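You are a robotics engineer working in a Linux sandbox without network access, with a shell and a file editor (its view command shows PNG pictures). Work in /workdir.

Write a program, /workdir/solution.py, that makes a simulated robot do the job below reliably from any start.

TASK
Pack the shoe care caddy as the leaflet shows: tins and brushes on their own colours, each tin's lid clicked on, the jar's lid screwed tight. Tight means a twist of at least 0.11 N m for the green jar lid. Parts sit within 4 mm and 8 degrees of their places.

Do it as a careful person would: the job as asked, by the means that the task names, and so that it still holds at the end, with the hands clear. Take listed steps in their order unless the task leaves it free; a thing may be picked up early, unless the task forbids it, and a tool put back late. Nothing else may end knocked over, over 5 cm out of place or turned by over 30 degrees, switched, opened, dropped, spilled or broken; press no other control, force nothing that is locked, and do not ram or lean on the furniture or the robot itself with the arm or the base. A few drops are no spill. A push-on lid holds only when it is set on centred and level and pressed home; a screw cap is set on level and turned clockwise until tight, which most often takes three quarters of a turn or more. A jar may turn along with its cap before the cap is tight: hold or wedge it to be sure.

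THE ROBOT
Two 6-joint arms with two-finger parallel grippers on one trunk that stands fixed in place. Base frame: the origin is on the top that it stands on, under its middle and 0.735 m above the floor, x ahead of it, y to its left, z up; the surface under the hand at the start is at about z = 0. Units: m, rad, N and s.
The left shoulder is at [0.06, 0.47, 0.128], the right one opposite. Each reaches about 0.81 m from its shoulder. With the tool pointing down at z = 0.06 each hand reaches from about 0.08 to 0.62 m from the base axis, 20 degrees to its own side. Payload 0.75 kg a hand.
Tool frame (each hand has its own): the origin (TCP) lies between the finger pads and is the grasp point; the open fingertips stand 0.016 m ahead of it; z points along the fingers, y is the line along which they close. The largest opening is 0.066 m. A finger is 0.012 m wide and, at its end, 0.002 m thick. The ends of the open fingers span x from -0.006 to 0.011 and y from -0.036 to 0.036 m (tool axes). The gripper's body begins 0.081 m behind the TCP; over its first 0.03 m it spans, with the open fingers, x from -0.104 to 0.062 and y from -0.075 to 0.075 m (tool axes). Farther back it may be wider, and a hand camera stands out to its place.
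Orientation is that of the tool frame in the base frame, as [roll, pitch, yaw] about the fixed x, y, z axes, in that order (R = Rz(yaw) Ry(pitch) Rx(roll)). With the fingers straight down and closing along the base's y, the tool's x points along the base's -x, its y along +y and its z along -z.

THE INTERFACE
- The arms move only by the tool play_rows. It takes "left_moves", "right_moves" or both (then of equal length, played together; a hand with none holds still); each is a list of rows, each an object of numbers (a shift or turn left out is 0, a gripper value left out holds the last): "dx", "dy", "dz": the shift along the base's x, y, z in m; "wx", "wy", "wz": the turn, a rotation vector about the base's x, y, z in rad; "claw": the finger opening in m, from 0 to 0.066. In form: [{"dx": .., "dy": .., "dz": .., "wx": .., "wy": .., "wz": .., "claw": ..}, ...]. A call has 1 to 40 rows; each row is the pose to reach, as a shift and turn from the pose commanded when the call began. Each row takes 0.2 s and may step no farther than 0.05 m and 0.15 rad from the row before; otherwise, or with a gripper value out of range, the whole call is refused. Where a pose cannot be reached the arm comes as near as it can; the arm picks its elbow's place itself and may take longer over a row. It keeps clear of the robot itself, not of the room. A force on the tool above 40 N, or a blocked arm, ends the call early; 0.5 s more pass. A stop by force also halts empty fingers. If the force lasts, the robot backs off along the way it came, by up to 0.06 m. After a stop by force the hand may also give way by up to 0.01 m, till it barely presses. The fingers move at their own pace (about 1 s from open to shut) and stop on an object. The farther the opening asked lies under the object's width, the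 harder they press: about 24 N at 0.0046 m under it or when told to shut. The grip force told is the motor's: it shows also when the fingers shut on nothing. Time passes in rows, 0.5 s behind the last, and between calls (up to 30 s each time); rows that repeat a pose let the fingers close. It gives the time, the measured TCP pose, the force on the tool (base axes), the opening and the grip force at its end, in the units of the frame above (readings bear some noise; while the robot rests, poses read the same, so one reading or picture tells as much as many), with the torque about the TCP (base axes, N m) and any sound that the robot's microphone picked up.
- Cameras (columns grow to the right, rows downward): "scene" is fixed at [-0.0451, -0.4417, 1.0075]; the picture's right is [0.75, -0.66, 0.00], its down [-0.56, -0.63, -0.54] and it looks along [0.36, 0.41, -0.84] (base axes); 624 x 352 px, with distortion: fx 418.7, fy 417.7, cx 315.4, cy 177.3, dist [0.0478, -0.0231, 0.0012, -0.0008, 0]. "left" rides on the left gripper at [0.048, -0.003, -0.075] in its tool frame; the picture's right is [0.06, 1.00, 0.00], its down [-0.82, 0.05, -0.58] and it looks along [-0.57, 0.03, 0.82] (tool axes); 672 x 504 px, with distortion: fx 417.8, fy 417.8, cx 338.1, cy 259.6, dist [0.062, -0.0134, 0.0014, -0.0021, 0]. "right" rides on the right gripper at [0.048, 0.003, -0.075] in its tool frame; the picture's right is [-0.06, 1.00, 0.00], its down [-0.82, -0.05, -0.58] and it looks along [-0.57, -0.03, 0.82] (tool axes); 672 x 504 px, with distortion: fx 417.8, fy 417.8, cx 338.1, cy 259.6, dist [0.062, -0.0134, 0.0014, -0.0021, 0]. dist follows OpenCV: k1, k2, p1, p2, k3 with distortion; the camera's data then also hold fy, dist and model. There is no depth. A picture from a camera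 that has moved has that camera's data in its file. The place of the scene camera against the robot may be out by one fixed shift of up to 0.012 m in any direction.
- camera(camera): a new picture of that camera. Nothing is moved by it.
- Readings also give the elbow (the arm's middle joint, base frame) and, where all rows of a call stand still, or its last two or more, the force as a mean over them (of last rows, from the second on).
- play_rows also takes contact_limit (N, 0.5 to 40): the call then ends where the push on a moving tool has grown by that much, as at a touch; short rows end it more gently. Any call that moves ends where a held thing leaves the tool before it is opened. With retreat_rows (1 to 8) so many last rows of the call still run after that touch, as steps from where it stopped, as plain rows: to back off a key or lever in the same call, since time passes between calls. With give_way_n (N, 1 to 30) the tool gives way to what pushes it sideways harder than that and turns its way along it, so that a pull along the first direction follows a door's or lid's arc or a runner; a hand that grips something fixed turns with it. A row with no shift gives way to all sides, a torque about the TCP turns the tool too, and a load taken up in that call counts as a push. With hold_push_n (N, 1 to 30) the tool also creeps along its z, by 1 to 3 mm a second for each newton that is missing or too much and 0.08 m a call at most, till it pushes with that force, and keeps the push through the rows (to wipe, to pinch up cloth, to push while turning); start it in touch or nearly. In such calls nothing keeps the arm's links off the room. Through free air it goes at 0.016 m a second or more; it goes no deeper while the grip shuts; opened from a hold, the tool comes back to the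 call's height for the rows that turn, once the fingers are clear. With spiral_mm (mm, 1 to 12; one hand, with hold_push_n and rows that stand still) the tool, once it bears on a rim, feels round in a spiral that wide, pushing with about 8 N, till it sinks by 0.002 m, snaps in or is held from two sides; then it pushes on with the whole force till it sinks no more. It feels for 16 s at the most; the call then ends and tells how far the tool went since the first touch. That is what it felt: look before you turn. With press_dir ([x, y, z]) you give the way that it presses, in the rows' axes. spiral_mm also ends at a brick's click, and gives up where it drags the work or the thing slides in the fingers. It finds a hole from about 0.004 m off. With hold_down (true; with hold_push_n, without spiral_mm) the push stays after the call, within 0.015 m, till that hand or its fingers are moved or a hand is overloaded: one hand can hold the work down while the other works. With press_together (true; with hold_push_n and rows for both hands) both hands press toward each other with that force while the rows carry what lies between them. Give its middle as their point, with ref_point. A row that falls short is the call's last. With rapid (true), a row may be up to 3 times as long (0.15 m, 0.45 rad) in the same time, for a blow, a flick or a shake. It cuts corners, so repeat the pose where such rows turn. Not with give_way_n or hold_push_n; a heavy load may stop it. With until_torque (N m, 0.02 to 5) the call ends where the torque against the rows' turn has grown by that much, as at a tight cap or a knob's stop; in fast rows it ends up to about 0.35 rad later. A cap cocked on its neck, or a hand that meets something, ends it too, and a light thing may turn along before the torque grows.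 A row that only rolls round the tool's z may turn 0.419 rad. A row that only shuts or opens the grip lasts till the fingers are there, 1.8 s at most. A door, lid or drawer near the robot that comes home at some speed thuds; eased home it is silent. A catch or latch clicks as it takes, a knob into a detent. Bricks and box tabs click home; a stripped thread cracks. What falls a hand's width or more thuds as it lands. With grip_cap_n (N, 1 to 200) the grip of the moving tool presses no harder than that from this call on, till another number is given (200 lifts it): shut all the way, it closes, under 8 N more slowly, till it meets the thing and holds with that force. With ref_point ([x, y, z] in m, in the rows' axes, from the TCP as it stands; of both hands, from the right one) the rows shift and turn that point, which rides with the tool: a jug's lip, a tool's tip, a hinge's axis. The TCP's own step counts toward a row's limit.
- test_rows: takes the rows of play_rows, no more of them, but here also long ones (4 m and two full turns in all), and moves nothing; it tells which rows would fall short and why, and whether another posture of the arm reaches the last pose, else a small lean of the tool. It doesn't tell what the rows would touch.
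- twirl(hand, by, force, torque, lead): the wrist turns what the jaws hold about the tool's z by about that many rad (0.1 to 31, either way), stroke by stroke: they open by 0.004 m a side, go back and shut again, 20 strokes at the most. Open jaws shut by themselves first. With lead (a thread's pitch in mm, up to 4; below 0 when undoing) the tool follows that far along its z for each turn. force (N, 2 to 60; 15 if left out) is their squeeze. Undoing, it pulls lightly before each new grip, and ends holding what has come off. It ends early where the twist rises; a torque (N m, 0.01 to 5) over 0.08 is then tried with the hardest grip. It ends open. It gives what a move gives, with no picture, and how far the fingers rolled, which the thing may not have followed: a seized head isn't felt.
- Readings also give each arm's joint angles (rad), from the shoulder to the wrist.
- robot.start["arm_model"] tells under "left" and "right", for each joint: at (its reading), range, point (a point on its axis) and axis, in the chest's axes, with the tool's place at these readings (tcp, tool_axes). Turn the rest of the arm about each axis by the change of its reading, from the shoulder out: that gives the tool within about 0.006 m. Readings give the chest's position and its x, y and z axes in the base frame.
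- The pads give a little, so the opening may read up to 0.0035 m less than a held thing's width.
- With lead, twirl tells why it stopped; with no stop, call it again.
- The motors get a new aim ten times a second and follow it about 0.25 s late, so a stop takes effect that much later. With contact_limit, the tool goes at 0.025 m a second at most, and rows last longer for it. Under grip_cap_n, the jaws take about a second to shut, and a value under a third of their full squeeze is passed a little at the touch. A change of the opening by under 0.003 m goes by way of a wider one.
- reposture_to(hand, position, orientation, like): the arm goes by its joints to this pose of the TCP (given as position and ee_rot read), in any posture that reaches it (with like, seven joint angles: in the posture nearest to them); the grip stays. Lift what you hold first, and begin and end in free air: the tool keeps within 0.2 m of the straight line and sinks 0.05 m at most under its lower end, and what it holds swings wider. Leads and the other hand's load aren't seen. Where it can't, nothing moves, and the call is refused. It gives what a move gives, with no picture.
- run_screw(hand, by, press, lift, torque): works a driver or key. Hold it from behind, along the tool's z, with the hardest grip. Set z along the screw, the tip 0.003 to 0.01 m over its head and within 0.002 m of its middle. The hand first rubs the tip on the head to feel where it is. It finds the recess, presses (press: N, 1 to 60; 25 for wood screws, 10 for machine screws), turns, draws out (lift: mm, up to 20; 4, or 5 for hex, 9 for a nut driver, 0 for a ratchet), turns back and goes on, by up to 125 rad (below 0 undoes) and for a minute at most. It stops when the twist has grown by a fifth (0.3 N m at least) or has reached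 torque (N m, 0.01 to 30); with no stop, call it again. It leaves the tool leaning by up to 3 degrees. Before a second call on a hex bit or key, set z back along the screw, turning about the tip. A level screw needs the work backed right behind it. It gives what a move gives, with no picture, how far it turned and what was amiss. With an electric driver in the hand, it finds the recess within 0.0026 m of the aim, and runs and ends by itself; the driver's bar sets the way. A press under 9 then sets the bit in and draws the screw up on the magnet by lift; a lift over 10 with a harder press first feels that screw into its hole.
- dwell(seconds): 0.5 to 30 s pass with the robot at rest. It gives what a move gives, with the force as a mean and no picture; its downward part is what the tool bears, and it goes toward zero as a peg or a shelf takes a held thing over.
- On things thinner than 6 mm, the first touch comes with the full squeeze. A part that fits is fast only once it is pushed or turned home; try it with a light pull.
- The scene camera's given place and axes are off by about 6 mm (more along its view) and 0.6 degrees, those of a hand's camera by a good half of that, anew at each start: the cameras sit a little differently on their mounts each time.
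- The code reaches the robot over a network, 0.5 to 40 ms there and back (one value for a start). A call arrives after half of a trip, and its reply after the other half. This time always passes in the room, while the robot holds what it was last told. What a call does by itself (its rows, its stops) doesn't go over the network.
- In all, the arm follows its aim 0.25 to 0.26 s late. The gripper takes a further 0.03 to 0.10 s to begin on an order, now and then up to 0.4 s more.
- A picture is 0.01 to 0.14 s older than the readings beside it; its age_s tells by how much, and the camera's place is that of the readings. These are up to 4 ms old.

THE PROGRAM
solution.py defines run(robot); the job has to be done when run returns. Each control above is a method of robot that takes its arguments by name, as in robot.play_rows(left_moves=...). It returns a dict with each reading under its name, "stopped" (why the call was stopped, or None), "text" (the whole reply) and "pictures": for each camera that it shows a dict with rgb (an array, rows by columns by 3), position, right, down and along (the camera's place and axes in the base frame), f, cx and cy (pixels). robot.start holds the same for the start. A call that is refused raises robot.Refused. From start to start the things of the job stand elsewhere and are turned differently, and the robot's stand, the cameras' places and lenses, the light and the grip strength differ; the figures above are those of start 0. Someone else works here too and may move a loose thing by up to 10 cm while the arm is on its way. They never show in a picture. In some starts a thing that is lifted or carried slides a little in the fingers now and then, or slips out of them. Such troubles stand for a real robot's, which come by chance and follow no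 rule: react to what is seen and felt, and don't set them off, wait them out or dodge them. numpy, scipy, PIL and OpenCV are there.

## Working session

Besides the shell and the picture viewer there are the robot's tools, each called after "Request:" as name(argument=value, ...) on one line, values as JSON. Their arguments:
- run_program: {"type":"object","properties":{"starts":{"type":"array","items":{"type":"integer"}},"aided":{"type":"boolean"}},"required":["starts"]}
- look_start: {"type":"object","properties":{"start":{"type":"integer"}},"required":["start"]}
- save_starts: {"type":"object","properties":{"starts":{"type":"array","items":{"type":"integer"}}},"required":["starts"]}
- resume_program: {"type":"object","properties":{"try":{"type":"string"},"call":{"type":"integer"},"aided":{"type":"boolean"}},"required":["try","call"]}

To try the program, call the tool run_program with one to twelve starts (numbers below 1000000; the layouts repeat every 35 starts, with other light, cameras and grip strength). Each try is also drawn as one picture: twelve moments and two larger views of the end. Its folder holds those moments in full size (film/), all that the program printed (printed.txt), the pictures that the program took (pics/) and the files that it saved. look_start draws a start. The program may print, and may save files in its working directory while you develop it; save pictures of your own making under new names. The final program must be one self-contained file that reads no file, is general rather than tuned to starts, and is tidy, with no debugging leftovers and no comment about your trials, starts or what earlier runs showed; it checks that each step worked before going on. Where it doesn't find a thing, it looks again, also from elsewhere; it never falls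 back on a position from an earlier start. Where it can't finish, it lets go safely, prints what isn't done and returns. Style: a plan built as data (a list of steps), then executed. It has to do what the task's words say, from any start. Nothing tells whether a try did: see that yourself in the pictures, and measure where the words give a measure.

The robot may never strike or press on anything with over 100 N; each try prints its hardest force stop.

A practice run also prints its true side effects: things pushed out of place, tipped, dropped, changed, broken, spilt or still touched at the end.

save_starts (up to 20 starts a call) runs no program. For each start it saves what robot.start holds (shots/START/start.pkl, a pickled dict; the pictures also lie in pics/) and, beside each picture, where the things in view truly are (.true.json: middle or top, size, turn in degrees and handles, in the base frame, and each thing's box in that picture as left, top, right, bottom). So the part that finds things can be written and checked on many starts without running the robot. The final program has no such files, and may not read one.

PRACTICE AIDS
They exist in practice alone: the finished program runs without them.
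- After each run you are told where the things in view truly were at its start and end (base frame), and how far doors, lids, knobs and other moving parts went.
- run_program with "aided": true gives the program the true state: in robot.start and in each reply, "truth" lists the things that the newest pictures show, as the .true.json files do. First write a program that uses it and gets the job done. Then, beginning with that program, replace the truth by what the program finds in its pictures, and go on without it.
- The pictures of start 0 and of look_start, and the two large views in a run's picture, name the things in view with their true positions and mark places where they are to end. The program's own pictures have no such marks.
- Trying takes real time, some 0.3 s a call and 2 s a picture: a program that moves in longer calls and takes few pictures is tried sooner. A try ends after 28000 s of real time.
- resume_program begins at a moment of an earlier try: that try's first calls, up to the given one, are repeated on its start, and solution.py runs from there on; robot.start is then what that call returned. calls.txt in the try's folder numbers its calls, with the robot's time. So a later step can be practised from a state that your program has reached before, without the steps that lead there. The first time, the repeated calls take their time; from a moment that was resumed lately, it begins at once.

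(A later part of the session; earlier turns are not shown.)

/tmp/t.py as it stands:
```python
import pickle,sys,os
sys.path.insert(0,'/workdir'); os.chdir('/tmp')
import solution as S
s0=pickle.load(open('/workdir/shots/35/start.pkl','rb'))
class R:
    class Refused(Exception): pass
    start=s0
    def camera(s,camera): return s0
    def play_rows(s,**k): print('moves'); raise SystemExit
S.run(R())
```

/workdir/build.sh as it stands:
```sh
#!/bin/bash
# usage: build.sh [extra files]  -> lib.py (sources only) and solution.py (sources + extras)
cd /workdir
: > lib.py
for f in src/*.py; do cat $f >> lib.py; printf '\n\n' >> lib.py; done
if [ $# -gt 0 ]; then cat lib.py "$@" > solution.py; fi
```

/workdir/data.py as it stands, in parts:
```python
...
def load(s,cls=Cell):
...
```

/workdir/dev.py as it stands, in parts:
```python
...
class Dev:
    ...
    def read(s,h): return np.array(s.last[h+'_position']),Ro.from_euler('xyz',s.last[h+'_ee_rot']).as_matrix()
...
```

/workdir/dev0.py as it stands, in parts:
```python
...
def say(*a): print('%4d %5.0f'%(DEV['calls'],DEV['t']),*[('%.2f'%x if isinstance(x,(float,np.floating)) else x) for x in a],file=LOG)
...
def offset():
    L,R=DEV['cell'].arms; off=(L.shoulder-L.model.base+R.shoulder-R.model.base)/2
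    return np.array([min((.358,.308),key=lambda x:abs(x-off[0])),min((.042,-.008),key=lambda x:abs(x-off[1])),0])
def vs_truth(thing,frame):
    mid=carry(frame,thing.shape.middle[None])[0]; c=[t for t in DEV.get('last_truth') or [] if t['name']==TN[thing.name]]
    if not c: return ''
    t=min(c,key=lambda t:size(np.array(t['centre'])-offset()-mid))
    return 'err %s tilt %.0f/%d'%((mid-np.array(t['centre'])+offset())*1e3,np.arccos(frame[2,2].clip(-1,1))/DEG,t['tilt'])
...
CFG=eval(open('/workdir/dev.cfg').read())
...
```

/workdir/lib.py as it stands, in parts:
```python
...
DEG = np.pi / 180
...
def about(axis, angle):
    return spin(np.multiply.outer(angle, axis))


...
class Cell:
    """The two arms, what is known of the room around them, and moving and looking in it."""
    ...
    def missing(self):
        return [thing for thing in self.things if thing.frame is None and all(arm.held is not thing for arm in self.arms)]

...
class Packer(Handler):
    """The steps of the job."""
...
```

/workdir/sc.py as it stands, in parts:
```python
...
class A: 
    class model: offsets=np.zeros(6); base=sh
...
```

```bash
cd /workdir && cat src/h_pack.py; cat dev0.py; cat u1.py
```

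```text
# ---------------------------------------------------------------- handling things

LIFT, ARRIVAL, HOVER, ENTRY = 0.045, 0.022, 0.006, 0.005
RELAY_COST, TOPPLE_COST = 0.9, 6
PALM_SLACK = 8 * MM  # by this much the balls round the palm stand out beyond its corners
THREAD = 4.5 * MM
SEATED = spread([MM, MM, 1.5 * MM], 0.02)


def squared(kind, frame):
    """A round thing's pose, turned about its own axis till its y is level."""
    if kind.turns < ROUND or frame[2, 2] > 0.999:
        return frame
    return frame @ pose(axes=about(Z, np.arctan2(frame[2, 1], frame[2, 0])))


def misfit(thing, frame, goal):
    """The shift of a thing's foot and the turn that would bring it to its goal, or to the nearest twin of that."""
    twists = twist_between(frame, goal @ thing.kind.twins)
    twist = twists[size(twists[:, 3:]).argmin()]
    if thing.kind.turns == ROUND:
        twist[3:] -= (twist[3:] @ goal[:3, 2]) * goal[:3, 2]
    return twist


def proud(thing, miss):
    """How far a thing still stands out of its pocket: at its middle or, if it is oblong and tilted, at its raised end."""
    foot = thing.shape.corners[thing.shape.corners[:, 2] < 2 * MM] @ axes_of(thing.home).T
    return max(np.cross(foot, miss[3:])[:, 2].max() - 2 * MM, 0) * (thing.kind.turns == 2) - miss[2]


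def likeliest(knocks):
    """Where a pocket most likely is, given where a thing met its rim, and how that tilted it in the fingers."""
    offsets = np.mgrid[-3:3.1:0.25, -3:3.1:0.25, 0:1].reshape(3, -1).T * MM
    chance = np.exp(-(size(offsets) / ((1.6 + 0.1 * max(len(knocks) - 4, 0)) * MM)) ** 2)
    for place, tilt in knocks:
        away = offsets - place * [1, 1, 0]
        chance *= 1 - 0.6 * np.exp(-(size(away) / (0.8 * MM)) ** 2)
        if size(tilt) > 0.015:
            chance *= 1 + 0.7 * np.tanh(away @ unit(np.cross(tilt, Z)) / MM)
    return offsets[chance.argmax()]


def edge_on(thing, hold):
    """Whether the camera of a hand that holds a thing so would see no more than its edge."""
    return np.ptp(thing.shape.corners @ hold[:3, 1]) < 0.012


def clings(thing, frame):
    """Whether a thing at this pose is a lid that may have hold of the jar; then it is neither turned nor carried off."""
    return thing.kind is JAR_LID and size(at(frame) - at(thing.home)) < 0.022 and frame[2, 2] > 0.9


def resting(views, thing, others):
    """Fits a standing thing in close views. Where that fits as well, it is taken to sit at home or to rest level."""
    shape, frame = thing.shape, thing.frame
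    free = follow_up(views, shape, frame, spread([3 * MM, 3 * MM, 1.5 * MM], [0.04, 0.04, 0.06]),
                     spread([0.012, 0.012, 0.002], [0.06, 0.06, 0.15]), others, carry(frame, shape.middle[None])[0])
    miss, change = misfit(thing, free.frame, thing.home), twist_between(frame, free.frame)
    if size(miss[:3]) < 0.018 and size(miss[3:]) < 0.3:
        rests = [(nudge(free.frame, miss), SEATED), (nudge(frame, misfit(thing, frame, thing.home) * [1, 1, 0, 1, 1, 1]), SEATED)]
    else:
        rests = [(frame, LEVEL), (nudge(frame, change * [1, 1, 0, 0, 0, 1]), LEVEL), (laid_flat(thing.kind, free.frame), LEVEL)]
    free.merit -= 0.07
    return max([Sighting(views, shape, *rest, others, CLOSE) for rest in rests] + [free],
               key=lambda sighting: sighting.merit)


class Handler(Cell):
    """Plans how a thing gets to its place, takes it and sets it down."""

    def costs(self, arm, thing, frames, lift, grips, widths):
        """What it costs to take or leave a thing at each pose by each grip, and the tool's best pose for that."""
        tools = frames[:, None, None] @ thing.kind.twins[:, None] @ grips
        lean = np.arccos(np.clip(-tools[..., 2, 2], -1, 1))
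        roll = np.abs(tools[..., 2, 1])
        cost = np.where((lean < 1.65) & (roll < (0.45 if thing.kind.turns == ROUND else 0.9)), lean ** 2, np.inf)
        for width in np.unique(widths):
            pick = np.isfinite(cost) & (widths == width)
            if not pick.any():
                continue
            q = arm.solve(np.stack([tools[pick], shifted(tools[pick], lift * Z), tools[pick] @ pose(-STANDOFF * Z)], 1))
            extra = np.where(np.ptp(q, axis=1).max(1) < 0.9, strain(arm, q).max(1), np.inf)
            able = np.isfinite(extra)
            extra[able] += 0.3 * stride(q[able, 0], arm.q) * (arm.held is thing)
            if able.any():
                gaps = self.gaps(arm, q[able].reshape(-1, 6), hand_balls(width), thing, parked=True)
                gaps = gaps.reshape(able.sum(), 3, -1).min(1)
                extra[able] += np.where(gaps.min(1) > 0, 0.5 * (np.maximum(1 - gaps / 0.016, 0) ** 2).sum(1), np.inf)
            cost[pick] += extra
        for failed in (tool for owner, tool in self.shunned if owner is arm):
            cost += 1.5 * np.exp(-size(twist_between(failed, tools) / np.repeat([0.025, 0.4], 3)) ** 2)
        return cost.min(1), np.take_along_axis(tools, cost.argmin(1)[:, None, :, None, None], 1)[:, 0]

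    def spots(self, thing, near, rests=None, count=9):
        """Poses in which a thing may be put down for a while: on clear, level ground between the arms or near by."""
        shape, kind = thing.shape, thing.kind
        places = np.mgrid[-0.27:0.2:0.015, -0.48:0.48:0.02, 0:1].reshape(3, -1).T
        places[:, 2] = floor_at(places)
        bodies = self.furniture()[1:] + self.standing(thing)
        room = np.min([other.height(carry(inverse(frame), places + height * Z))
                       for other, frame in bodies if other is not CADDY for height in (0.005, 0.025)]
                      + [part.height(places * [1, 1, 0] + 0.028 * Z) for part in CADDY.solids[1:]], 0)
        brink = np.abs(np.maximum(MAT.corners.min(0) - places, places - MAT.corners.max(0))[:, :2].max(1))
        frames = []
        overturned = thing.frame is None or thing.frame[2, 2] < -0.5
        for rest in rests or kind.rests[(kind.rests[:, 2, 2] > -0.5) | overturned][kind is HORN:]:
            body = (shape.corners - shape.middle) @ rest.T
            span, foot = (size(part[:, :2]).max() for part in (body, body[body[:, 2] < body[:, 2].min() + 3 * MM]))
            cost = np.where((room > span + 0.01) & (brink > foot + 0.006), -4 * np.minimum(room - span, 0.06), np.inf)
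            cost += np.minimum(np.abs(places[:, 1]), 0.1 + size(places - near) / 2) + np.abs(places[:, 0] + 0.17) / 3
            yaws = max(12 // kind.turns, 1) if rest[2, 2] > 0.999 else 12
            axes = about(Z, np.arange(yaws) * 30 * DEG) @ rest
            for _ in range(count if yaws < 12 else count // 2):
                if np.isfinite(cost.min()):
                    place = places[cost.argmin()]
                    frames += list(pose(place - body[:, 2].min() * Z - axes @ shape.middle, axes))
                    cost[size(places - place) < 0.06] = np.inf
        return np.array(frames).reshape(-1, 4, 4)

    def taken(self, thing):
        """Whether something else lies in a thing's place."""
        body = carry(thing.home, thing.shape.skin)
        return any(other.shape.height(carry(inverse(other.frame), body)).min() < -3 * MM for other in self.things
                   if other.frame is not None and other not in (thing, thing.under) and other.under is not thing)

    def prices(self, thing, frames, lift, pick, room=TAKING):
        """Costs and tool poses for the picked grips, first by the left arm and then by the right."""
        kind = thing.kind
        parts = [self.costs(arm, thing, frames, lift, kind.grips[pick], gape(kind.widths[pick], room)) for arm in self.arms]
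        return np.hstack([cost + kind.costs[pick] for cost, _ in parts]), np.hstack([tools for _, tools in parts])

    def first_leg(self, thing, aside=False):
        """The start of the cheapest way home by the usual grips or, if that is poor, by any grip that can be had."""
        usual = thing.kind.usual
        leg = self.leg_by(thing, aside, usual)
        if leg is None or leg[-1] > 2 * SPARE:
            take = self.prices(thing, thing.frame[None], LIFT, usual | True)[0].reshape(2, -1).min(0)
            take[usual] = np.inf
            leg = self.leg_by(thing, aside, usual | np.isfinite(take) & (take <= np.sort(take)[:40][-1]))
        return leg

    def leg_by(self, thing, aside, pick):
        """Plans a way home, direct or with stops; returns the first arm, width, tool pose and stop, and the whole cost."""
        kind, place = thing.kind, at(thing.frame)
        (take,), (tools,) = self.prices(thing, thing.frame[None], LIFT, pick)
        if np.isinf(take.min()) or not aside and self.taken(thing):
            return None
        (leave,), _ = self.prices(thing, thing.entry[None], thing.depth + ARRIVAL + 3 * MM, pick, LEAVING)
        direct, stops = leave + (np.inf if aside else 0), [None] * len(take)
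        if kind.topples and thing.frame[2, 2] < 0.5:
            tips = shifted(self.spots(thing, place, kind.topples), PALM_SLACK * Z)
            if len(tips):
                tipping = self.prices(thing, tips, LIFT, pick, LEAVING)[0] + TOPPLE_COST
                stops = [tips[tip] if tipping[tip, grip] < direct[grip] else None for grip, tip in enumerate(tipping.argmin(0))]
                direct, leave = np.minimum(direct, tipping.min(0)), np.minimum(leave, tipping.min(0))
        spots = self.spots(thing, place) if (take + direct).min() > RELAY_COST + 0.4 else []
        spots = spots[size(at(spots) - place) > 0.1] if aside else spots
        if len(spots):
            stay = self.prices(thing, spots, LIFT, pick)[0]
            onward = leave = np.minimum(leave, 20) if aside else leave
            for _ in range(3):
                via = stay + (stay + onward).min(1, keepdims=True) + RELAY_COST
                onward = np.minimum(leave, via.min(0))
            stops = [spots[spot] if via[spot, grip] < direct[grip] else stops[grip] for grip, spot in enumerate(via.argmin(0))]
            direct = np.minimum(direct, via.min(0))
        grip, total = (take + direct).argmin(), (take + direct).min()
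        if np.isinf(total):
            return None
        return self.arms[grip // pick.sum()], kind.widths[pick][grip % pick.sum()], tools[grip], stops[grip], total

    def face(self, arm, tool):
        """Brings a hand's camera, if it can, to see the flat side of what a tool at this pose pinches."""
        outward = unit(at(tool) - arm.model.base)
        x, y, _ = outward + tool[:3, 1] * np.sign(tool[:3, 1] @ outward)
        return self.visit(arm, at(tool) - 0.04 * Z, 0.23, np.arctan2(y, x) / DEG, 45)

    def watch(self, arm, tool):
        """Brings the other hand's camera to see, from the side, what this hand sets down."""
        if self.other(arm).parked:
            self.face(self.other(arm), tool)

    def looks(self, arm, thing):
        """Views of a thing by this arm and, if that is out to watch, by the other."""
        return [self.look(each, thing) for each in (arm, self.other(arm)) if each is arm or not each.parked]

    def refit(self, arm, thing):
        """Looks at a standing thing from close by and corrects its pose; gives it up if it is not there."""
        seen = resting(self.looks(arm, thing), thing, self.screens(thing))
        note('refit', thing, seen, thing.frame)
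        moved = size(at(seen.frame) - at(thing.frame)) > 4 * MM
        if seen.share < (0.7 if seen.odds < -0.5 else 0.55 if moved else 0.35) or seen.pattern < 0:
            thing.lose()
        else:
            thing.frame = seen.frame

    def refit_held(self, arm):
        """Looks at the held thing and corrects how it sits in the fingers; returns its pose."""
        thing = arm.held
        if not arm.gripping:
            raise Trouble(thing.name + ' is not in the fingers')
        views, tool = self.looks(arm, thing), arm.tool()
        axes, slide = np.kron(np.eye(2), axes_of(tool)), max(6 * MM, 0.2 * thing.shape.reach)
        doubt, wide = (axes @ spread([shift, 0.5 * MM, shift], [0.02, turn, 0.02]) @ axes.T
                       for shift, turn in ((2 * MM, 0.08), (slide, 0.25)))
        seen = follow_up(views, thing.shape, tool @ arm.grip, doubt, wide, self.screens(), carry(tool, PAD[None])[0])
        note('held', thing, seen, tool @ arm.grip)
        arm.grip = inverse(tool) @ seen.frame
        return seen.frame

    def approach(self, arm, thing, tool, opening):
        """Brings the tool to a pose at a thing, as corrected by a last look; returns the corrected pose."""
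        hold = inverse(thing.frame) @ tool
        self.tried, arm.sounds = [(arm, tool)], ''
        self.park(self.other(arm))
        aside = edge_on(thing, hold) and self.face(arm, tool)
        if not aside:
            self.travel(arm, arm.solve(tool @ pose(-STANDOFF * Z)), opening)
        self.refit(arm, thing)
        change = np.ones(6) if thing.frame is None else misfit(thing, tool @ inverse(hold), thing.frame)
        if size(change[:3]) > 0.012 or size(change[3:]) > 0.2:
            self.tried = []
            thing.lose()
            raise Trouble(thing.name + ' is not where it was')
        tool = nudge(tool @ inverse(hold), change) @ hold
        if aside:
            self.travel(arm, arm.solve(tool @ pose(-STANDOFF * Z)), opening)
        self.glide(arm, tool @ pose(-0.016 * Z))
        landing = Landing(arm, -0.016 * tool[:3, 2])
        for _ in range(4):
            landing.go(tool)
            if not 2 * MM < size(at(tool) - at(arm.tool())) < 8 * MM:
                break
            landing.ended_at(arm.tool())
        note('at grip', twist_between(tool, arm.tool()) * 1e3)
        if size(at(tool) - at(arm.tool())) > 4 * MM:
            raise Trouble('the hand does not get to the ' + thing.name)
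        return tool

    def take(self, arm, thing, width, tool):
        hold = inverse(thing.frame) @ tool
        tool = self.approach(arm, thing, tool, gape(width, TAKING))
        if np.ptp(carry(thing.frame, thing.shape.corners)[:, 2]) < 9 * MM:
            self.glide(arm, shifted(arm.tool(), -5 * MM * Z), 2 * MM, touching=True)
        arm.claw(0, grip_cap_n=200)
        slip = twist_between(tool, arm.tool())
        closing = tool[:3, 1]
        centred = nudge(tool, np.r_[(slip[:3] @ closing) * closing, slip[3:] - (slip[3:] @ closing) * closing])
        arm.held, arm.width, arm.grip = thing, width, inverse(arm.tool()) @ centred @ inverse(hold)
        thing.lose()
        note('closed', arm.opening * 1e3, width * 1e3, arm.reply[arm.side + '_grip_force'])
        if not arm.gripping:
            raise Trouble(thing.name + ' is not in the fingers')
        self.glide(arm, shifted(arm.tool(), (8 * MM if clings(thing, thing.last_seen) else LIFT) * Z))

    def lower(self, arm, landing, goal, height, touching):
        """Brings the held thing down to this height over its goal; returns what is then seen to be amiss."""
        frame, hold = arm.tool() @ arm.grip, inverse(arm.grip)
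        aim = nudge(frame, misfit(arm.held, frame, shifted(goal, height * Z)))
        landing.go(aim @ hold)
< truncated lines 261-266 >
...) - at(aim)
            error = np.r_[landed[:2] if size(landed[:2] - error[:2]) < 4 * MM else error[:2], 0, 0, 0, error[5]]
        landing.ended_at(nudge(aim, error) @ hold)
        note('  lower', height * 1e3, 'miss', miss * 1e3, 'arm', error[:3] * 1e3)
        return miss

    def sink(self, arm, goal, miss):
        """Lowers the held thing to its goal, a short way at a time, as long as it follows; returns what is left amiss."""
        for step in range(4):
            left = -miss[2]
            if left < 1.2 * MM or 'snap' in arm.sounds:
                break
            self.glide(arm, shifted(arm.tool(), -min(left + 2 * MM, 0.015) * Z), 3 * MM, touching=True)
            self.touched()
            miss = misfit(arm.held, self.refit_held(arm), goal)
            note('  down', miss * 1e3)
            gain = left + miss[2]
            if gain < 6 * MM < left / 3 or step and gain < 2 * MM or size(miss[3:]) > 0.12:
                break
        return miss

    def leaving(self, arm, frames, depth):
        """What it costs to leave the held thing at each pose, and the tool's pose there."""
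        width = gape(np.array([arm.width]), LEAVING)
        frames = shifted(frames, 2.5 * MM * Z)
        cost, tools = self.costs(arm, arm.held, frames, depth + ARRIVAL - 5 * MM, inverse(arm.grip)[None], width)
        return cost[:, 0], tools[:, 0]

    def bring(self, arm, goal, depth):
        """Carries the held thing to above its goal, anew if it has slid in the fingers."""
        for _ in range(3):
            (cost,), (tool,) = self.leaving(arm, goal[None], depth)
            if not np.isfinite(cost):
                raise Trouble('the grip does not suit the place')
            self.tried, grip = self.tried[:1] + [(arm, tool)], arm.grip
            self.travel(arm, arm.solve(shifted(tool, (depth + ARRIVAL - 2.5 * MM) * Z)))
            if edge_on(arm.held, inverse(grip)) or depth > 0.02 and foot_in_view(arm.held.shape, inverse(grip)) < 0.1:
                self.watch(arm, tool)
            self.refit_held(arm)
            if size(twist_between(grip, arm.grip)[3:]) < 0.15:
                return

    def set_down(self, arm, goal):
        """Sets the held thing on the floor or at home; where it meets a rim there, it tries beside."""
        thing = arm.held
        depth = thing.depth * (size(at(goal) - at(thing.entry)) < MM)
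        if depth and clings(thing, arm.tool() @ arm.grip):
            self.refit_held(arm)
        else:
            self.bring(arm, goal, depth)
        first_grip = arm.grip
        landing, miss, knocks, arm.sounds = Landing(arm, 0.016 * Z), np.ones(6), [], ''
        for _ in range(16):
            offset = likeliest(knocks)
            for _ in range(3):
                if size(miss[:2]) < 3.5 * MM and size(miss[3:]) < 0.05:
                    break
                miss = self.lower(arm, landing, goal, depth + HOVER, False)
            grip = arm.grip
            miss = self.lower(arm, landing, shifted(goal, offset), max(depth - ENTRY, -1.5 * MM), True)
            miss[:3] -= offset
            if -miss[2] < depth - 1.5 * MM or not depth:
                if proud(thing, self.sink(arm, goal, miss)) < max(3 * MM, depth - 0.012) or not depth:
                    return
            if 'snap' in arm.sounds:
                return
            knocks.append((-miss[:3], axes_of(arm.tool()) @ twist_between(grip, arm.grip)[3:]))
            miss = misfit(thing, arm.tool() @ arm.grip, goal)
            if size(twist_between(first_grip, arm.grip)[3:]) > 0.3:
                break
            if len(knocks) == 5 and depth > 0.02:
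                self.watch(arm, arm.tool())
        raise Trouble(thing.name + ' does not go in')

    def let_go(self, arm):
        thing = arm.held
        thing.frame, arm.held = arm.tool() @ arm.grip, None
        arm.claw(gape(arm.width, LEAVING))
        self.withdraw(arm, thing)

    def topple(self, arm):
        """Stands the held thing on its edge and lets it tip over; how it then lies has to be seen anew."""
        thing = arm.held
        self.glide(arm, shifted(arm.tool(), -PALM_SLACK * Z), 2 * MM, touching=True)
        self.let_go(arm)
        thing.lose()

    def put_away(self, arm):
        """Puts the held thing down wherever its grip allows; at worst in a pose that it will not keep, or from a height."""
        thing = arm.held
        frame = arm.tool() @ arm.grip
        if clings(thing, frame) or thing.under is not None and size(at(frame) - at(thing.home)) < 5 * MM:
            return self.let_go(arm)
        with suppress(Trouble):
            self.glide(arm, shifted(arm.tool(), (thing.depth + 0.015) * Z))
        self.refit_held(arm)
        self.park(self.other(arm))
        askew = [tool_axes() @ axes_of(arm.grip)]
        for rests, height in ((None, 0), (None, 0.005), (askew, 0), (askew, 0.01), (askew, 0.025)):
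            spots = shifted(self.spots(thing, at(arm.tool()), rests), height * Z)
            cost = self.leaving(arm, spots, 0)[0]
            if np.isfinite(cost).any():
                self.set_down(arm, spots[cost.argmin()])
                return self.let_go(arm)
        raise Trouble('no room for the ' + thing.name)

    def leave_here(self, arm):
        """Lowers the held thing straight onto whatever is under it, and lets go."""
        corners = carry(arm.tool() @ arm.grip, arm.held.shape.corners)
        height = (corners[:, 2] - floor_at(corners, self.standing())).min()
        with suppress(Trouble):
            self.glide(arm, shifted(arm.tool(), -max(height, 0) * Z), touching=True, contact_limit=10)
        self.let_go(arm)

    def withdraw(self, arm, thing):
        """Backs off a thing and sees how it stands; a lid that was heard to snap is home."""
        self.glide(arm, arm.tool() @ pose(-STANDOFF * Z))
        if thing.under is not None and 'snap' in arm.sounds:
            thing.frame, thing.packed, thing.fast = thing.home, True, True
            print(f'The {thing.name} has clicked on.')
        else:
            self.refit(arm, thing)

    def at_home(self, thing):
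        miss = misfit(thing, thing.frame, thing.home)
        sunk = THREAD if thing.kind is JAR_LID else 0
        return size(miss[:2]) < 4 * MM and -3.5 * MM < miss[2] < 3.5 * MM + sunk and size(miss[3:]) < 6 * DEG
# ---- dev only
import sys,pickle,time,traceback; sys.path.insert(0,'/workdir')
np.set_printoptions(linewidth=200,suppress=True,precision=1)
LOG=open('notes.txt','w',buffering=1); DEV={'n':0,'calls':0,'t':0,'truth':{}}
def say(*a): print('%4d %5.0f'%(DEV['calls'],DEV['t']),*[('%.2f'%x if isinstance(x,(float,np.floating)) else x) for x in a],file=LOG)
TN={'first dauber':'dauber brush','second dauber':'dauber brush','horn':'pocket horn','eraser':'suede eraser','stick':'proofing stick','black brush':'black travel brush','beige brush':'beige travel brush','jar':'shoe cream jar','jar lid':'green jar lid','block':'drying block'}
for c in('red','blue','yellow'): TN[c+' tin']=c+' wax tin'; TN[c+' lid']=c+' wax lid'
def offset():
    L,R=DEV['cell'].arms; off=(L.shoulder-L.model.base+R.shoulder-R.model.base)/2
    return np.array([min((.358,.308),key=lambda x:abs(x-off[0])),min((.042,-.008),key=lambda x:abs(x-off[1])),0])
def vs_truth(thing,frame):
    mid=carry(frame,thing.shape.middle[None])[0]; c=[t for t in DEV.get('last_truth') or [] if t['name']==TN[thing.name]]
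    if not c: return ''
    t=min(c,key=lambda t:size(np.array(t['centre'])-offset()-mid))
    return 'err %s tilt %.0f/%d'%((mid-np.array(t['centre'])+offset())*1e3,np.arccos(frame[2,2].clip(-1,1))/DEG,t['tilt'])
def note(tag,*a):
    if a and isinstance(a[0],Thing) and len(a)==3:
      thing,seen,before=a
      for view in seen.views[:1 if tag=='review' else 2]:
        DEV['n']+=1; im=view.rgb[...,::-1].copy()
        oth=DEV['cell'].screens(thing)
        for u in view.contour(thing.shape,seen.frame,oth)[1]: cv2.circle(im,tuple(np.rint(u*8).astype(int).tolist()),6,(0,255,0),-1,cv2.LINE_AA,3)
        for u in view.contour(CADDY,np.eye(4),[(thing.shape,seen.frame)]+oth[2:])[1]: cv2.circle(im,tuple(np.rint(u*8).astype(int).tolist()),6,(255,255,0),-1,cv2.LINE_AA,3)
        cv2.imwrite('p%03d.jpg'%DEV['n'],im[::-1,::-1])
        pickle.dump(dict(png=cv2.imencode('.jpg',view.rgb,[1,97,cv2.IMWRITE_JPEG_SAMPLING_FACTOR,cv2.IMWRITE_JPEG_SAMPLING_FACTOR_444])[1].tobytes(),n=DEV['n'],tag=tag,name=thing.name,eye=view.eye,focus=view.focus,centre=view.centre,free=np.packbits(view.free),frame=seen.frame,before=before,tool=view.arm.tool(),gain=view.arm.gain,opening=view.arm.opening,cad=view.share,truth=DEV.get('last_truth'),off=offset(),others=[(t.name,t.frame) for t in DEV['cell'].things if t.frame is not None and t is not thing]),open('views.pkl','ab'))
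        say('   ',tag,'p%d'%DEV['n'],thing.name,'cad',view.share,'sh',seen.share,'od',seen.odds,'move',twist_between(before,seen.frame)*1e3,vs_truth(thing,seen.frame))
    elif tag=='snap': a[0].share=a[1]
    elif tag=='packer':
        DEV['cell']=a[0]
        if DEV.get('state'): restore(a[0],DEV['state'])
    elif tag=='STEP':
        say(tag,*a); keep(DEV['cell'])
        if a[1] in CFG.get('stop_at',()) or DEV['calls']>DEV.get('first',0)+CFG.get('calls',1e9): raise Trouble('dev stop')
    elif tag=='found':
        say('found; cpu',time.process_time())
        for t in DEV['cell'].things: say('  ',t.name,None if t.frame is None else at(t.frame)*1e3,'' if t.frame is None else vs_truth(t,t.frame))
    else: say(tag,*a)
CFG=eval(open('/workdir/dev.cfg').read())
def keep(C):
    pickle.dump(dict(calls=DEV['calls'],n=DEV['n'],bare=C.landmark is not CADDY,shunned=[(a.side,t) for a,t in C.shunned],things=[(t.frame,t.last_seen,t.packed,t.fast) for t in C.things],
      arms=[dict(slack=a.slack,drift=a.drift,gain=a.gain,model=a.model.__dict__,reply={k:v for k,v in a.reply.items() if k not in('pictures','truth')}) for a in C.arms]),open('state%d.pkl'%DEV['calls'],'wb'))
def restore(C,S):
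    DEV['calls']=DEV['first']=S['calls']; DEV['n']=S['n']; C.landmark=BARE_CADDY if S['bare'] else CADDY; C.shunned=[(C.arms[s=='right'],t) for s,t in S['shunned']]
    for t,v in zip(C.things,S['things']): t.frame,t.last_seen,t.packed,t.fast=v
    for a,v in zip(C.arms,S['arms']): a.model.__dict__.update(v.pop('model')); a.__dict__.update(v)
    C.survey=lambda:[]; C.stranded=lambda order:[]; loc=C.locate
    def first(*a): C.locate=loc
    C.locate=first
DICE=np.random.default_rng(); _travel=Cell.travel
def travel(self,arm,goal,claw=None):
    t=arm.held; p=CFG.get('drop',{}); done=DEV.setdefault('dropped',[])
    if t is not None and t.name not in done and DICE.random()<p.get(t.name,p.get('any',0)):
        path=self.route(arm,goal,self.hand(arm,arm.opening)) if np.isfinite(goal).all() else None
        if path is not None:
            done.append(t.name); k=int(DICE.random()**1.5*.8*len(path))+1; arm.follow(path[:k],rest=0); say('INJECT',t.name,at(arm.tool()@arm.grip)*1e3)
            arm.claw(min(arm.opening+DICE.uniform(.004,.008),WIDE)); arm.claw(0); raise Trouble('the held thing left the tool (injected)')
    _travel(self,arm,goal,claw)
Cell.travel=travel
_place=Packer.place
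def place(self,thing):
    done=DEV.setdefault('turned',[])
    if thing.name in CFG.get('overturn',()) and thing.name not in done:
        done.append(thing.name); self.find(thing); say('OVERTURN',thing.name)
        if thing.under is not None: thing.frame=thing.frame@flipped(X,thing.shape.middle[2]/MM)
        else:
            k=thing.kind; pick=k.usual|True; tips=shifted(self.spots(thing,at(thing.frame),[about(Y,130*DEG),about(Y,140*DEG)]),8*MM*Z)
            (take,),(tools,)=self.prices(thing,thing.frame[None],LIFT,pick); c=self.prices(thing,tips,LIFT,pick,LEAVING)[0]+take; i,g=np.unravel_index(c.argmin(),c.shape)
            if np.isfinite(c.min()): self.move(thing,(self.arms[g//len(pick)],k.widths[g%len(pick)],tools[g],tips[i],c.min()))
    _place(self,thing)
Packer.place=place
_screw=Packer.screw
def screw(self,lid):
    _screw(self,lid)
    if CFG.get('jarout') and not DEV.get('jarout'):
        DEV['jarout']=1; lid.packed=lid.fast=False; say('RESEAT'); self.move(lid,self.first_leg(lid)); say('RESEATED',lid.packed)
        jar=lid.under; lid.lose(); jar.kind=CLOSED_JAR; self.set_aside(jar); jar.lose(); jar.kind=JAR
Packer.screw=screw
if CFG.get('only'): PLAN=[s for s in PLAN if s[1] in CFG['only']]
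class Watched:
    def __init__(s,robot): s.r=robot; s.start=robot.start; s.Refused=robot.Refused; s.log=open('log.pkl','ab')
    def __getattr__(s,name):
        def call(**kw):
            if DEV['calls']>CFG.get('most',1500): raise SystemError('too many calls')
            r=getattr(s.r,name)(**kw); DEV['calls']+=1; DEV['t']=r.get('t',DEV['t'])
            if r.get('truth') is not None and r.get('pictures'): DEV['last_truth']=r['truth']
            pickle.dump((name,kw,{k:v for k,v in r.items() if k not in('pictures','truth')}),s.log)
            if r.get('stopped'): say('  STOPPED',r['stopped'][:110])
            if r.get('heard'): say('  SOUND',r['heard'])
            return r
        return call
_run=run
def run(robot):
    W=Watched(robot)
    if len(robot.start.get('pictures') or ())<3:
        W.start=dict(robot.start,arm_model=pickle.load(open('/workdir/shots/35/start.pkl','rb'))['arm_model'],pictures={s:robot.camera(camera=s)['pictures'][s] for s in('left','right')})
        if CFG.get('state'): DEV['state']=pickle.load(open('/workdir/runs/%s_start%s/state%s.pkl'%tuple(CFG['state'].split(':')),'rb'))
    try: _run(W)
    except Exception: say(traceback.format_exc()); raise
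    finally: say('END cpu',time.process_time())
# rebuild the search views of 039/166 (black brush on its side)
from data import *
import glob,os
lib.note=lambda *a:None
d='runs/039_start166/pics/'; off=np.array([.358,.042,0])
fs=sorted((int(os.path.basename(f).split('_')[0]),f) for f in glob.glob(d+'*_right.png'))
def mk(f,eye=None,gain=None):
    p=json.load(open(f[:-3]+'json')); p['rgb']=cv2.imread(f)[...,::-1].copy()
    e=shifted(picture_pose(p),-off); V=View(p,e if eye is None else eye)
    mount=pose([.048,.003,-.075],spin(unspin(np.array([[-.06,1,0],[-.82,-.05,-.58],[-.57,-.03,.82]]).T)))
    V.block(fingers(V.eye@inverse(mount),.066)); V.read_colours(gain if gain is not None else V.first_gain()); return V
if __name__=='__main__':
  out=[]
  for n,f in fs:
    j=json.load(open(f[:-3]+'json'))
    if not(305<=n<=745) or j['position'][2]<.19: continue
    V=mk(f,gain=out[0][3] if out else None); e=V.eye; best=(0,)
    for k in(1,2,4):
        F=climb(lambda fr:colour_match(V,CADDY,fr,1500)[0],np.eye(4),spread(.006,.03)*k,at(e),12,200)[1]
        F,_,sh,L=fit_edges([V],CADDY,F,spread(.006,.03),[],at(e),(12,8,8,5,3,2,2))
        if sh>best[0]: best=(sh,inverse(F)@e,L)
        if sh>.7: break
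    print(n,'%.2f %d'%(best[0],best[2]),twist_between(e,best[1])*1e3,flush=True); out.append((n,f,best[1],out[0][3] if out else V.first_gain(),best[0],e))
  pickle.dump(out,open('/tmp/v166.pkl','wb'))
```

```bash
cd /workdir && ls -la /tmp/v166.pkl /tmp/*.py 2>/dev/null | tail -20; cat data.py; cat f12.py; cat par.sh; python3 - <<'E'
import pickle,numpy as np
np.set_printoptions(precision=3,suppress=True)
for n,f,e,g,sh,e0 in pickle.load(open('/tmp/v166.pkl','rb')): print(n,'%.2f'%sh,e[:3,3],e[:3,2])
E
```

```text
-rw-r--r-- 1 agent agent   1274 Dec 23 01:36 /tmp/cov.py
-rw-r--r-- 1 agent agent   2461 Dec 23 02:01 /tmp/ed.py
-rw-r--r-- 1 agent agent    675 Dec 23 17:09 /tmp/lg.py
-rw-r--r-- 1 agent agent 114998 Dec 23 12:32 /tmp/lib_new.py
-rw-r--r-- 1 agent agent 113270 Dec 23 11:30 /tmp/lib_old.py
-rw-r--r-- 1 agent agent    843 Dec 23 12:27 /tmp/pr.py
-rw-r--r-- 1 agent agent    703 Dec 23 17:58 /tmp/sheet.py
-rw-r--r-- 1 agent agent    310 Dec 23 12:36 /tmp/t.py
-rw-r--r-- 1 agent agent  24117 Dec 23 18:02 /tmp/v166.pkl
import pickle,cv2,numpy as np,sys,json
import lib
from lib import *
np.set_printoptions(linewidth=200,suppress=True,precision=1)
STARTS=[0,1,2,3,5,6,8,9,12,21,27,29]
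TN={'first dauber':'dauber brush','second dauber':'dauber brush','horn':'pocket horn','eraser':'suede eraser','stick':'proofing stick','black brush':'black travel brush','beige brush':'beige travel brush','jar':'shoe cream jar','jar lid':'green jar lid','block':'drying block'}
for c in('red','blue','yellow'): TN[c+' tin']=c+' wax tin'; TN[c+' lid']=c+' wax lid'
def setq(A,q):
    z=np.zeros(7); z[REAL_JOINTS]=q*A.mirror; A.reply=dict(A.reply,**{A.side+'_joint angles':z})
def pic(d,c):
    p=dict(d['pictures'][c]); p['rgb']=cv2.imdecode(np.frombuffer(p['png'],np.uint8),1)[...,::-1].copy(); return p
def load(s,cls=Cell):
    D=f'runs/011_start{s}/'; log=pickle.load(open(D+'log.pkl','rb')); sv=pickle.load(open(D+'survey.pkl','rb'))
    class R: start=dict(log[0],pictures={c:pic(log[0],c) for c in log[0]['pictures']})
    C=cls(R()); C.views=[]; by={A.side:A for A in C.arms}
    for A,e in zip(C.arms,sv['errors']): A.model.errors=e
    for v in sv['views']:
        A=by[v['side']]; exp=A.model.expect(v['q'])[0]; V=View(pic(log[v['i']],A.side),v['eye'] if v['share']>.75 else exp); V.side=A.side; V.miss=twist_between(exp,V.eye); V.share=v['share']; V.q,V.oq=v['q'],v['oq']
        T=V.eye@inverse(A.model.mount); V.block([carry(T,(c+Y*.033)*[1,k,1]) for c in FINGER for k in(1,-1)]); A.gain=v['gain']; V.read_colours(A.gain); C.views.append(V)
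    for A in C.arms:
        px=[[],[],[]]; vs=[V for V in C.views if V.side==A.side]
        for V in vs:
            lab=np.zeros(V.cells.shape,int)
            for S in (TABLE,LEAFLET,CADDY):
                p,f=V.expect(S,np.eye(4)); lab[f]=p[f]
            for k in range(3): px[k].append(V.colours[(lab==k+1)&V.usable&(V.depth<.55)][::7])
        A.gain=np.exp(np.mean([np.log(np.array(c)/np.median(np.vstack(p),0)) for c,p in zip([(205,197,175),(130,139,138),(148,100,62)],px)],0))
        for V in vs: V.read_colours(A.gain)
    L,R=C.arms; off=(L.shoulder-L.model.base+R.shoulder-R.model.base)/2
    C.off=np.array([min((.358,.308),key=lambda x:abs(x-off[0])),min((.042,-.008),key=lambda x:abs(x-off[1])),0]); T={}
    for d in log:
        for t in d.get('truth') or []: T[t['name'],tuple(t['centre'])]=dict(t,c=np.array(t['centre'])-C.off)
    C.truth=list(T.values()); C.bodies=C.furniture
    return C
from data import *
import time
for s in map(int,sys.argv[1:]):
    C=load(s); t0=time.time(); txt=''
    for A in C.arms:
        own=[V for V in C.views if V.side==A.side]; A.gain=matched_gain(own)
        for V in own:
            V.read_colours(A.gain)
            V.furnish(C.furniture(),True)
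    for least,count in((1.05,3),(.9,4),(.75,6)): d=C.recognise(C.views,least,count)
    for th in C.things:
        if th.frame is None: continue
        m=carry(th.frame,th.shape.middle[None])[0]; t=min([t for t in C.truth if t['name']==TN[th.name]],key=lambda t:size(m-t['c'])); e=size(m-t['c'])*1e3; tl=np.arccos(th.frame[2,2].clip(-1,1))/DEG
        if e>2.5 or abs(tl-t['tilt'])>4: txt+=' | %s e%.0f tilt %.0f/%d'%(th.name,e,tl,t['tilt'])
    print(s,'time %.0f'%(time.time()-t0),'missing',[t.name for t in C.missing()],['%.2f'%g.merit for g in d],txt,flush=True)
#!/bin/bash
export OMP_NUM_THREADS=1 OPENBLAS_NUM_THREADS=1
python3 $1 0 1 2 3 5 6 > /tmp/a.txt 2>&1 & python3 $1 8 9 12 21 27 29 >/tmp/b.txt 2>&1; wait; cat /tmp/a.txt /tmp/b.txt
315 0.55 [-0.126 -0.095  0.252] [ 0.555  0.215 -0.804]
318 0.44 [ 0.    -0.211  0.26 ] [ 0.119  0.64  -0.759]
320 0.80 [-0.361 -0.223  0.288] [ 0.477  0.479 -0.737]
322 0.45 [-0.127 -0.193  0.292] [-0.396  0.406 -0.824]
364 0.87 [-0.324 -0.288  0.28 ] [ 0.49   0.123 -0.863]
367 0.25 [-0.193 -0.375  0.262] [-0.517  0.378 -0.768]
386 0.57 [-0.361 -0.313  0.258] [ 0.217  0.055 -0.975]
388 0.19 [-0.204 -0.409  0.265] [-0.472  0.418 -0.776]
390 0.42 [-0.333 -0.296  0.231] [ 0.232  0.06  -0.971]
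392 0.25 [-0.209 -0.382  0.244] [-0.287  0.523 -0.802]
412 0.86 [-0.331 -0.301  0.277] [ 0.503  0.11  -0.857]
414 0.18 [-0.183 -0.392  0.266] [-0.409  0.474 -0.78 ]
416 0.43 [-0.351 -0.285  0.23 ] [ 0.233  0.03  -0.972]
419 0.12 [-0.218 -0.377  0.245] [-0.382  0.469 -0.796]
439 0.86 [-0.332 -0.301  0.277] [ 0.501  0.117 -0.858]
441 0.12 [-0.186 -0.392  0.263] [-0.529  0.406 -0.745]
443 0.36 [-0.341 -0.285  0.24 ] [ 0.204  0.038 -0.978]
445 0.15 [-0.21  -0.364  0.253] [-0.316  0.515 -0.797]
465 0.89 [-0.332 -0.284  0.278] [ 0.496  0.114 -0.861]
467 0.20 [-0.172 -0.376  0.269] [-0.44   0.412 -0.798]
469 0.28 [-0.338 -0.27   0.257] [ 0.488  0.165 -0.857]
471 0.11 [-0.222 -0.358  0.251] [-0.389  0.443 -0.808]
482 0.57 [-0.126 -0.099  0.256] [ 0.555  0.209 -0.805]
484 0.56 [ 0.    -0.214  0.252] [ 0.122  0.668 -0.734]
486 0.84 [-0.343 -0.295  0.282] [ 0.512  0.165 -0.843]
488 0.11 [-0.181 -0.371  0.262] [-0.421  0.411 -0.808]
508 0.86 [-0.33  -0.284  0.276] [ 0.498  0.125 -0.858]
510 0.22 [-0.187 -0.376  0.265] [-0.521  0.376 -0.766]
512 0.29 [-0.32  -0.264  0.261] [ 0.51   0.089 -0.855]
514 0.18 [-0.197 -0.352  0.255] [-0.347  0.463 -0.816]
534 0.38 [-0.357 -0.322  0.261] [ 0.194  0.065 -0.979]
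536 0.23 [-0.205 -0.411  0.257] [-0.477  0.41  -0.777]
538 0.47 [-0.343 -0.307  0.232] [ 0.23   0.01  -0.973]
540 0.21 [-0.227 -0.403  0.252] [-0.41   0.412 -0.814]
561 0.34 [-0.357 -0.321  0.258] [ 0.191  0.087 -0.978]
563 0.22 [-0.202 -0.429  0.268] [-0.472  0.448 -0.759]
565 0.30 [-0.332 -0.296  0.231] [ 0.251  0.084 -0.964]
567 0.20 [-0.221 -0.393  0.248] [-0.301  0.524 -0.797]
586 0.87 [-0.33  -0.303  0.278] [ 0.491  0.115 -0.864]
588 0.21 [-0.177 -0.396  0.27 ] [-0.445  0.467 -0.764]
590 0.38 [-0.349 -0.276  0.237] [ 0.234  0.153 -0.96 ]
592 0.09 [-0.222 -0.35   0.251] [-0.347  0.454 -0.82 ]
611 0.40 [-0.356 -0.282  0.262] [ 0.197  0.157 -0.968]
613 0.18 [-0.181 -0.361  0.275] [-0.547  0.459 -0.701]
615 0.30 [-0.356 -0.247  0.254] [ 0.338  0.186 -0.922]
617 0.18 [-0.211 -0.348  0.236] [-0.384  0.422 -0.821]
637 0.42 [-0.358 -0.32   0.252] [ 0.194  0.095 -0.976]
639 0.24 [-0.206 -0.424  0.265] [-0.467  0.453 -0.76 ]
641 0.44 [-0.348 -0.303  0.224] [ 0.249  0.04  -0.968]
643 0.12 [-0.219 -0.39   0.251] [-0.293  0.526 -0.798]
666 0.40 [-0.363 -0.316  0.262] [ 0.198  0.087 -0.976]
668 0.15 [-0.172 -0.42   0.271] [-0.309  0.444 -0.841]
670 0.48 [-0.34  -0.288  0.233] [ 0.227  0.012 -0.974]
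672 0.18 [-0.208 -0.381  0.252] [-0.299  0.486 -0.821]
692 0.38 [-0.347 -0.248  0.259] [ 0.531  0.145 -0.835]
694 0.23 [-0.16  -0.331  0.272] [-0.323  0.572 -0.754]
696 0.28 [-0.329 -0.234  0.246] [ 0.521  0.106 -0.847]
698 0.51 [-0.219 -0.31   0.261] [-0.445  0.573 -0.688]
717 0.82 [-0.329 -0.254  0.277] [ 0.492  0.141 -0.859]
719 0.21 [-0.138 -0.331  0.261] [-0.379  0.599 -0.706]
740 0.50 [-0.396 -0.34   0.266] [ 0.183  0.294 -0.938]
742 0.11 [-0.192 -0.389  0.274] [-0.541  0.45  -0.71 ]
```

```bash
cd /workdir && cp dev0.py bak/c14a/dev0.py && python3 - <<'E'
s=open('dev0.py').read()
s=s.replace("[about(Y,130*DEG),about(Y,140*DEG)]","CFG.get('tips') and [about(X,a*DEG) for a in CFG['tips']] or [about(Y,130*DEG),about(Y,140*DEG)]")
s=s.replace("_screw=Packer.screw","""_rec=Cell.recognise
def recognise(self,views,least,count):
    miss=[t for t in self.missing()]
    state=dict(calls=DEV['calls'],truth=DEV.get('last_truth'),off=offset(),things=[(t.name,t.frame,t.last_seen) for t in self.things],least=least,count=count,
      views=[dict(png=cv2.imencode('.jpg',v.rgb,[1,97,cv2.IMWRITE_JPEG_SAMPLING_FACTOR,cv2.IMWRITE_JPEG_SAMPLING_FACTOR_444])[1].tobytes(),eye=v.eye,focus=v.focus,centre=v.centre,free=np.packbits(v.free),gain=v.arm.gain) for v in views],feet=[a.model.base for a in self.arms]) if CFG.get('searches') and 0<len(miss)<3 and least>1 else None
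    r=_rec(self,views,least,count)
    if state: pickle.dump(state,open('searches.pkl','ab'))
    for t in miss:
        if len(miss)<3 and t.frame is not None: say('   recognised',t.name,least,vs_truth(t,t.frame))
    return r
Cell.recognise=recognise
_screw=Packer.screw""")
open('dev0.py','w').write(s)
E
echo "dict(only=('black brush','beige brush'),overturn=('black brush','beige brush'),tips=(62,70),searches=1,most=700)" > dev.cfg && ./build.sh dev0.py && OMP_NUM_THREADS=1 python3 /tmp/t.py
```

```text
moves
```

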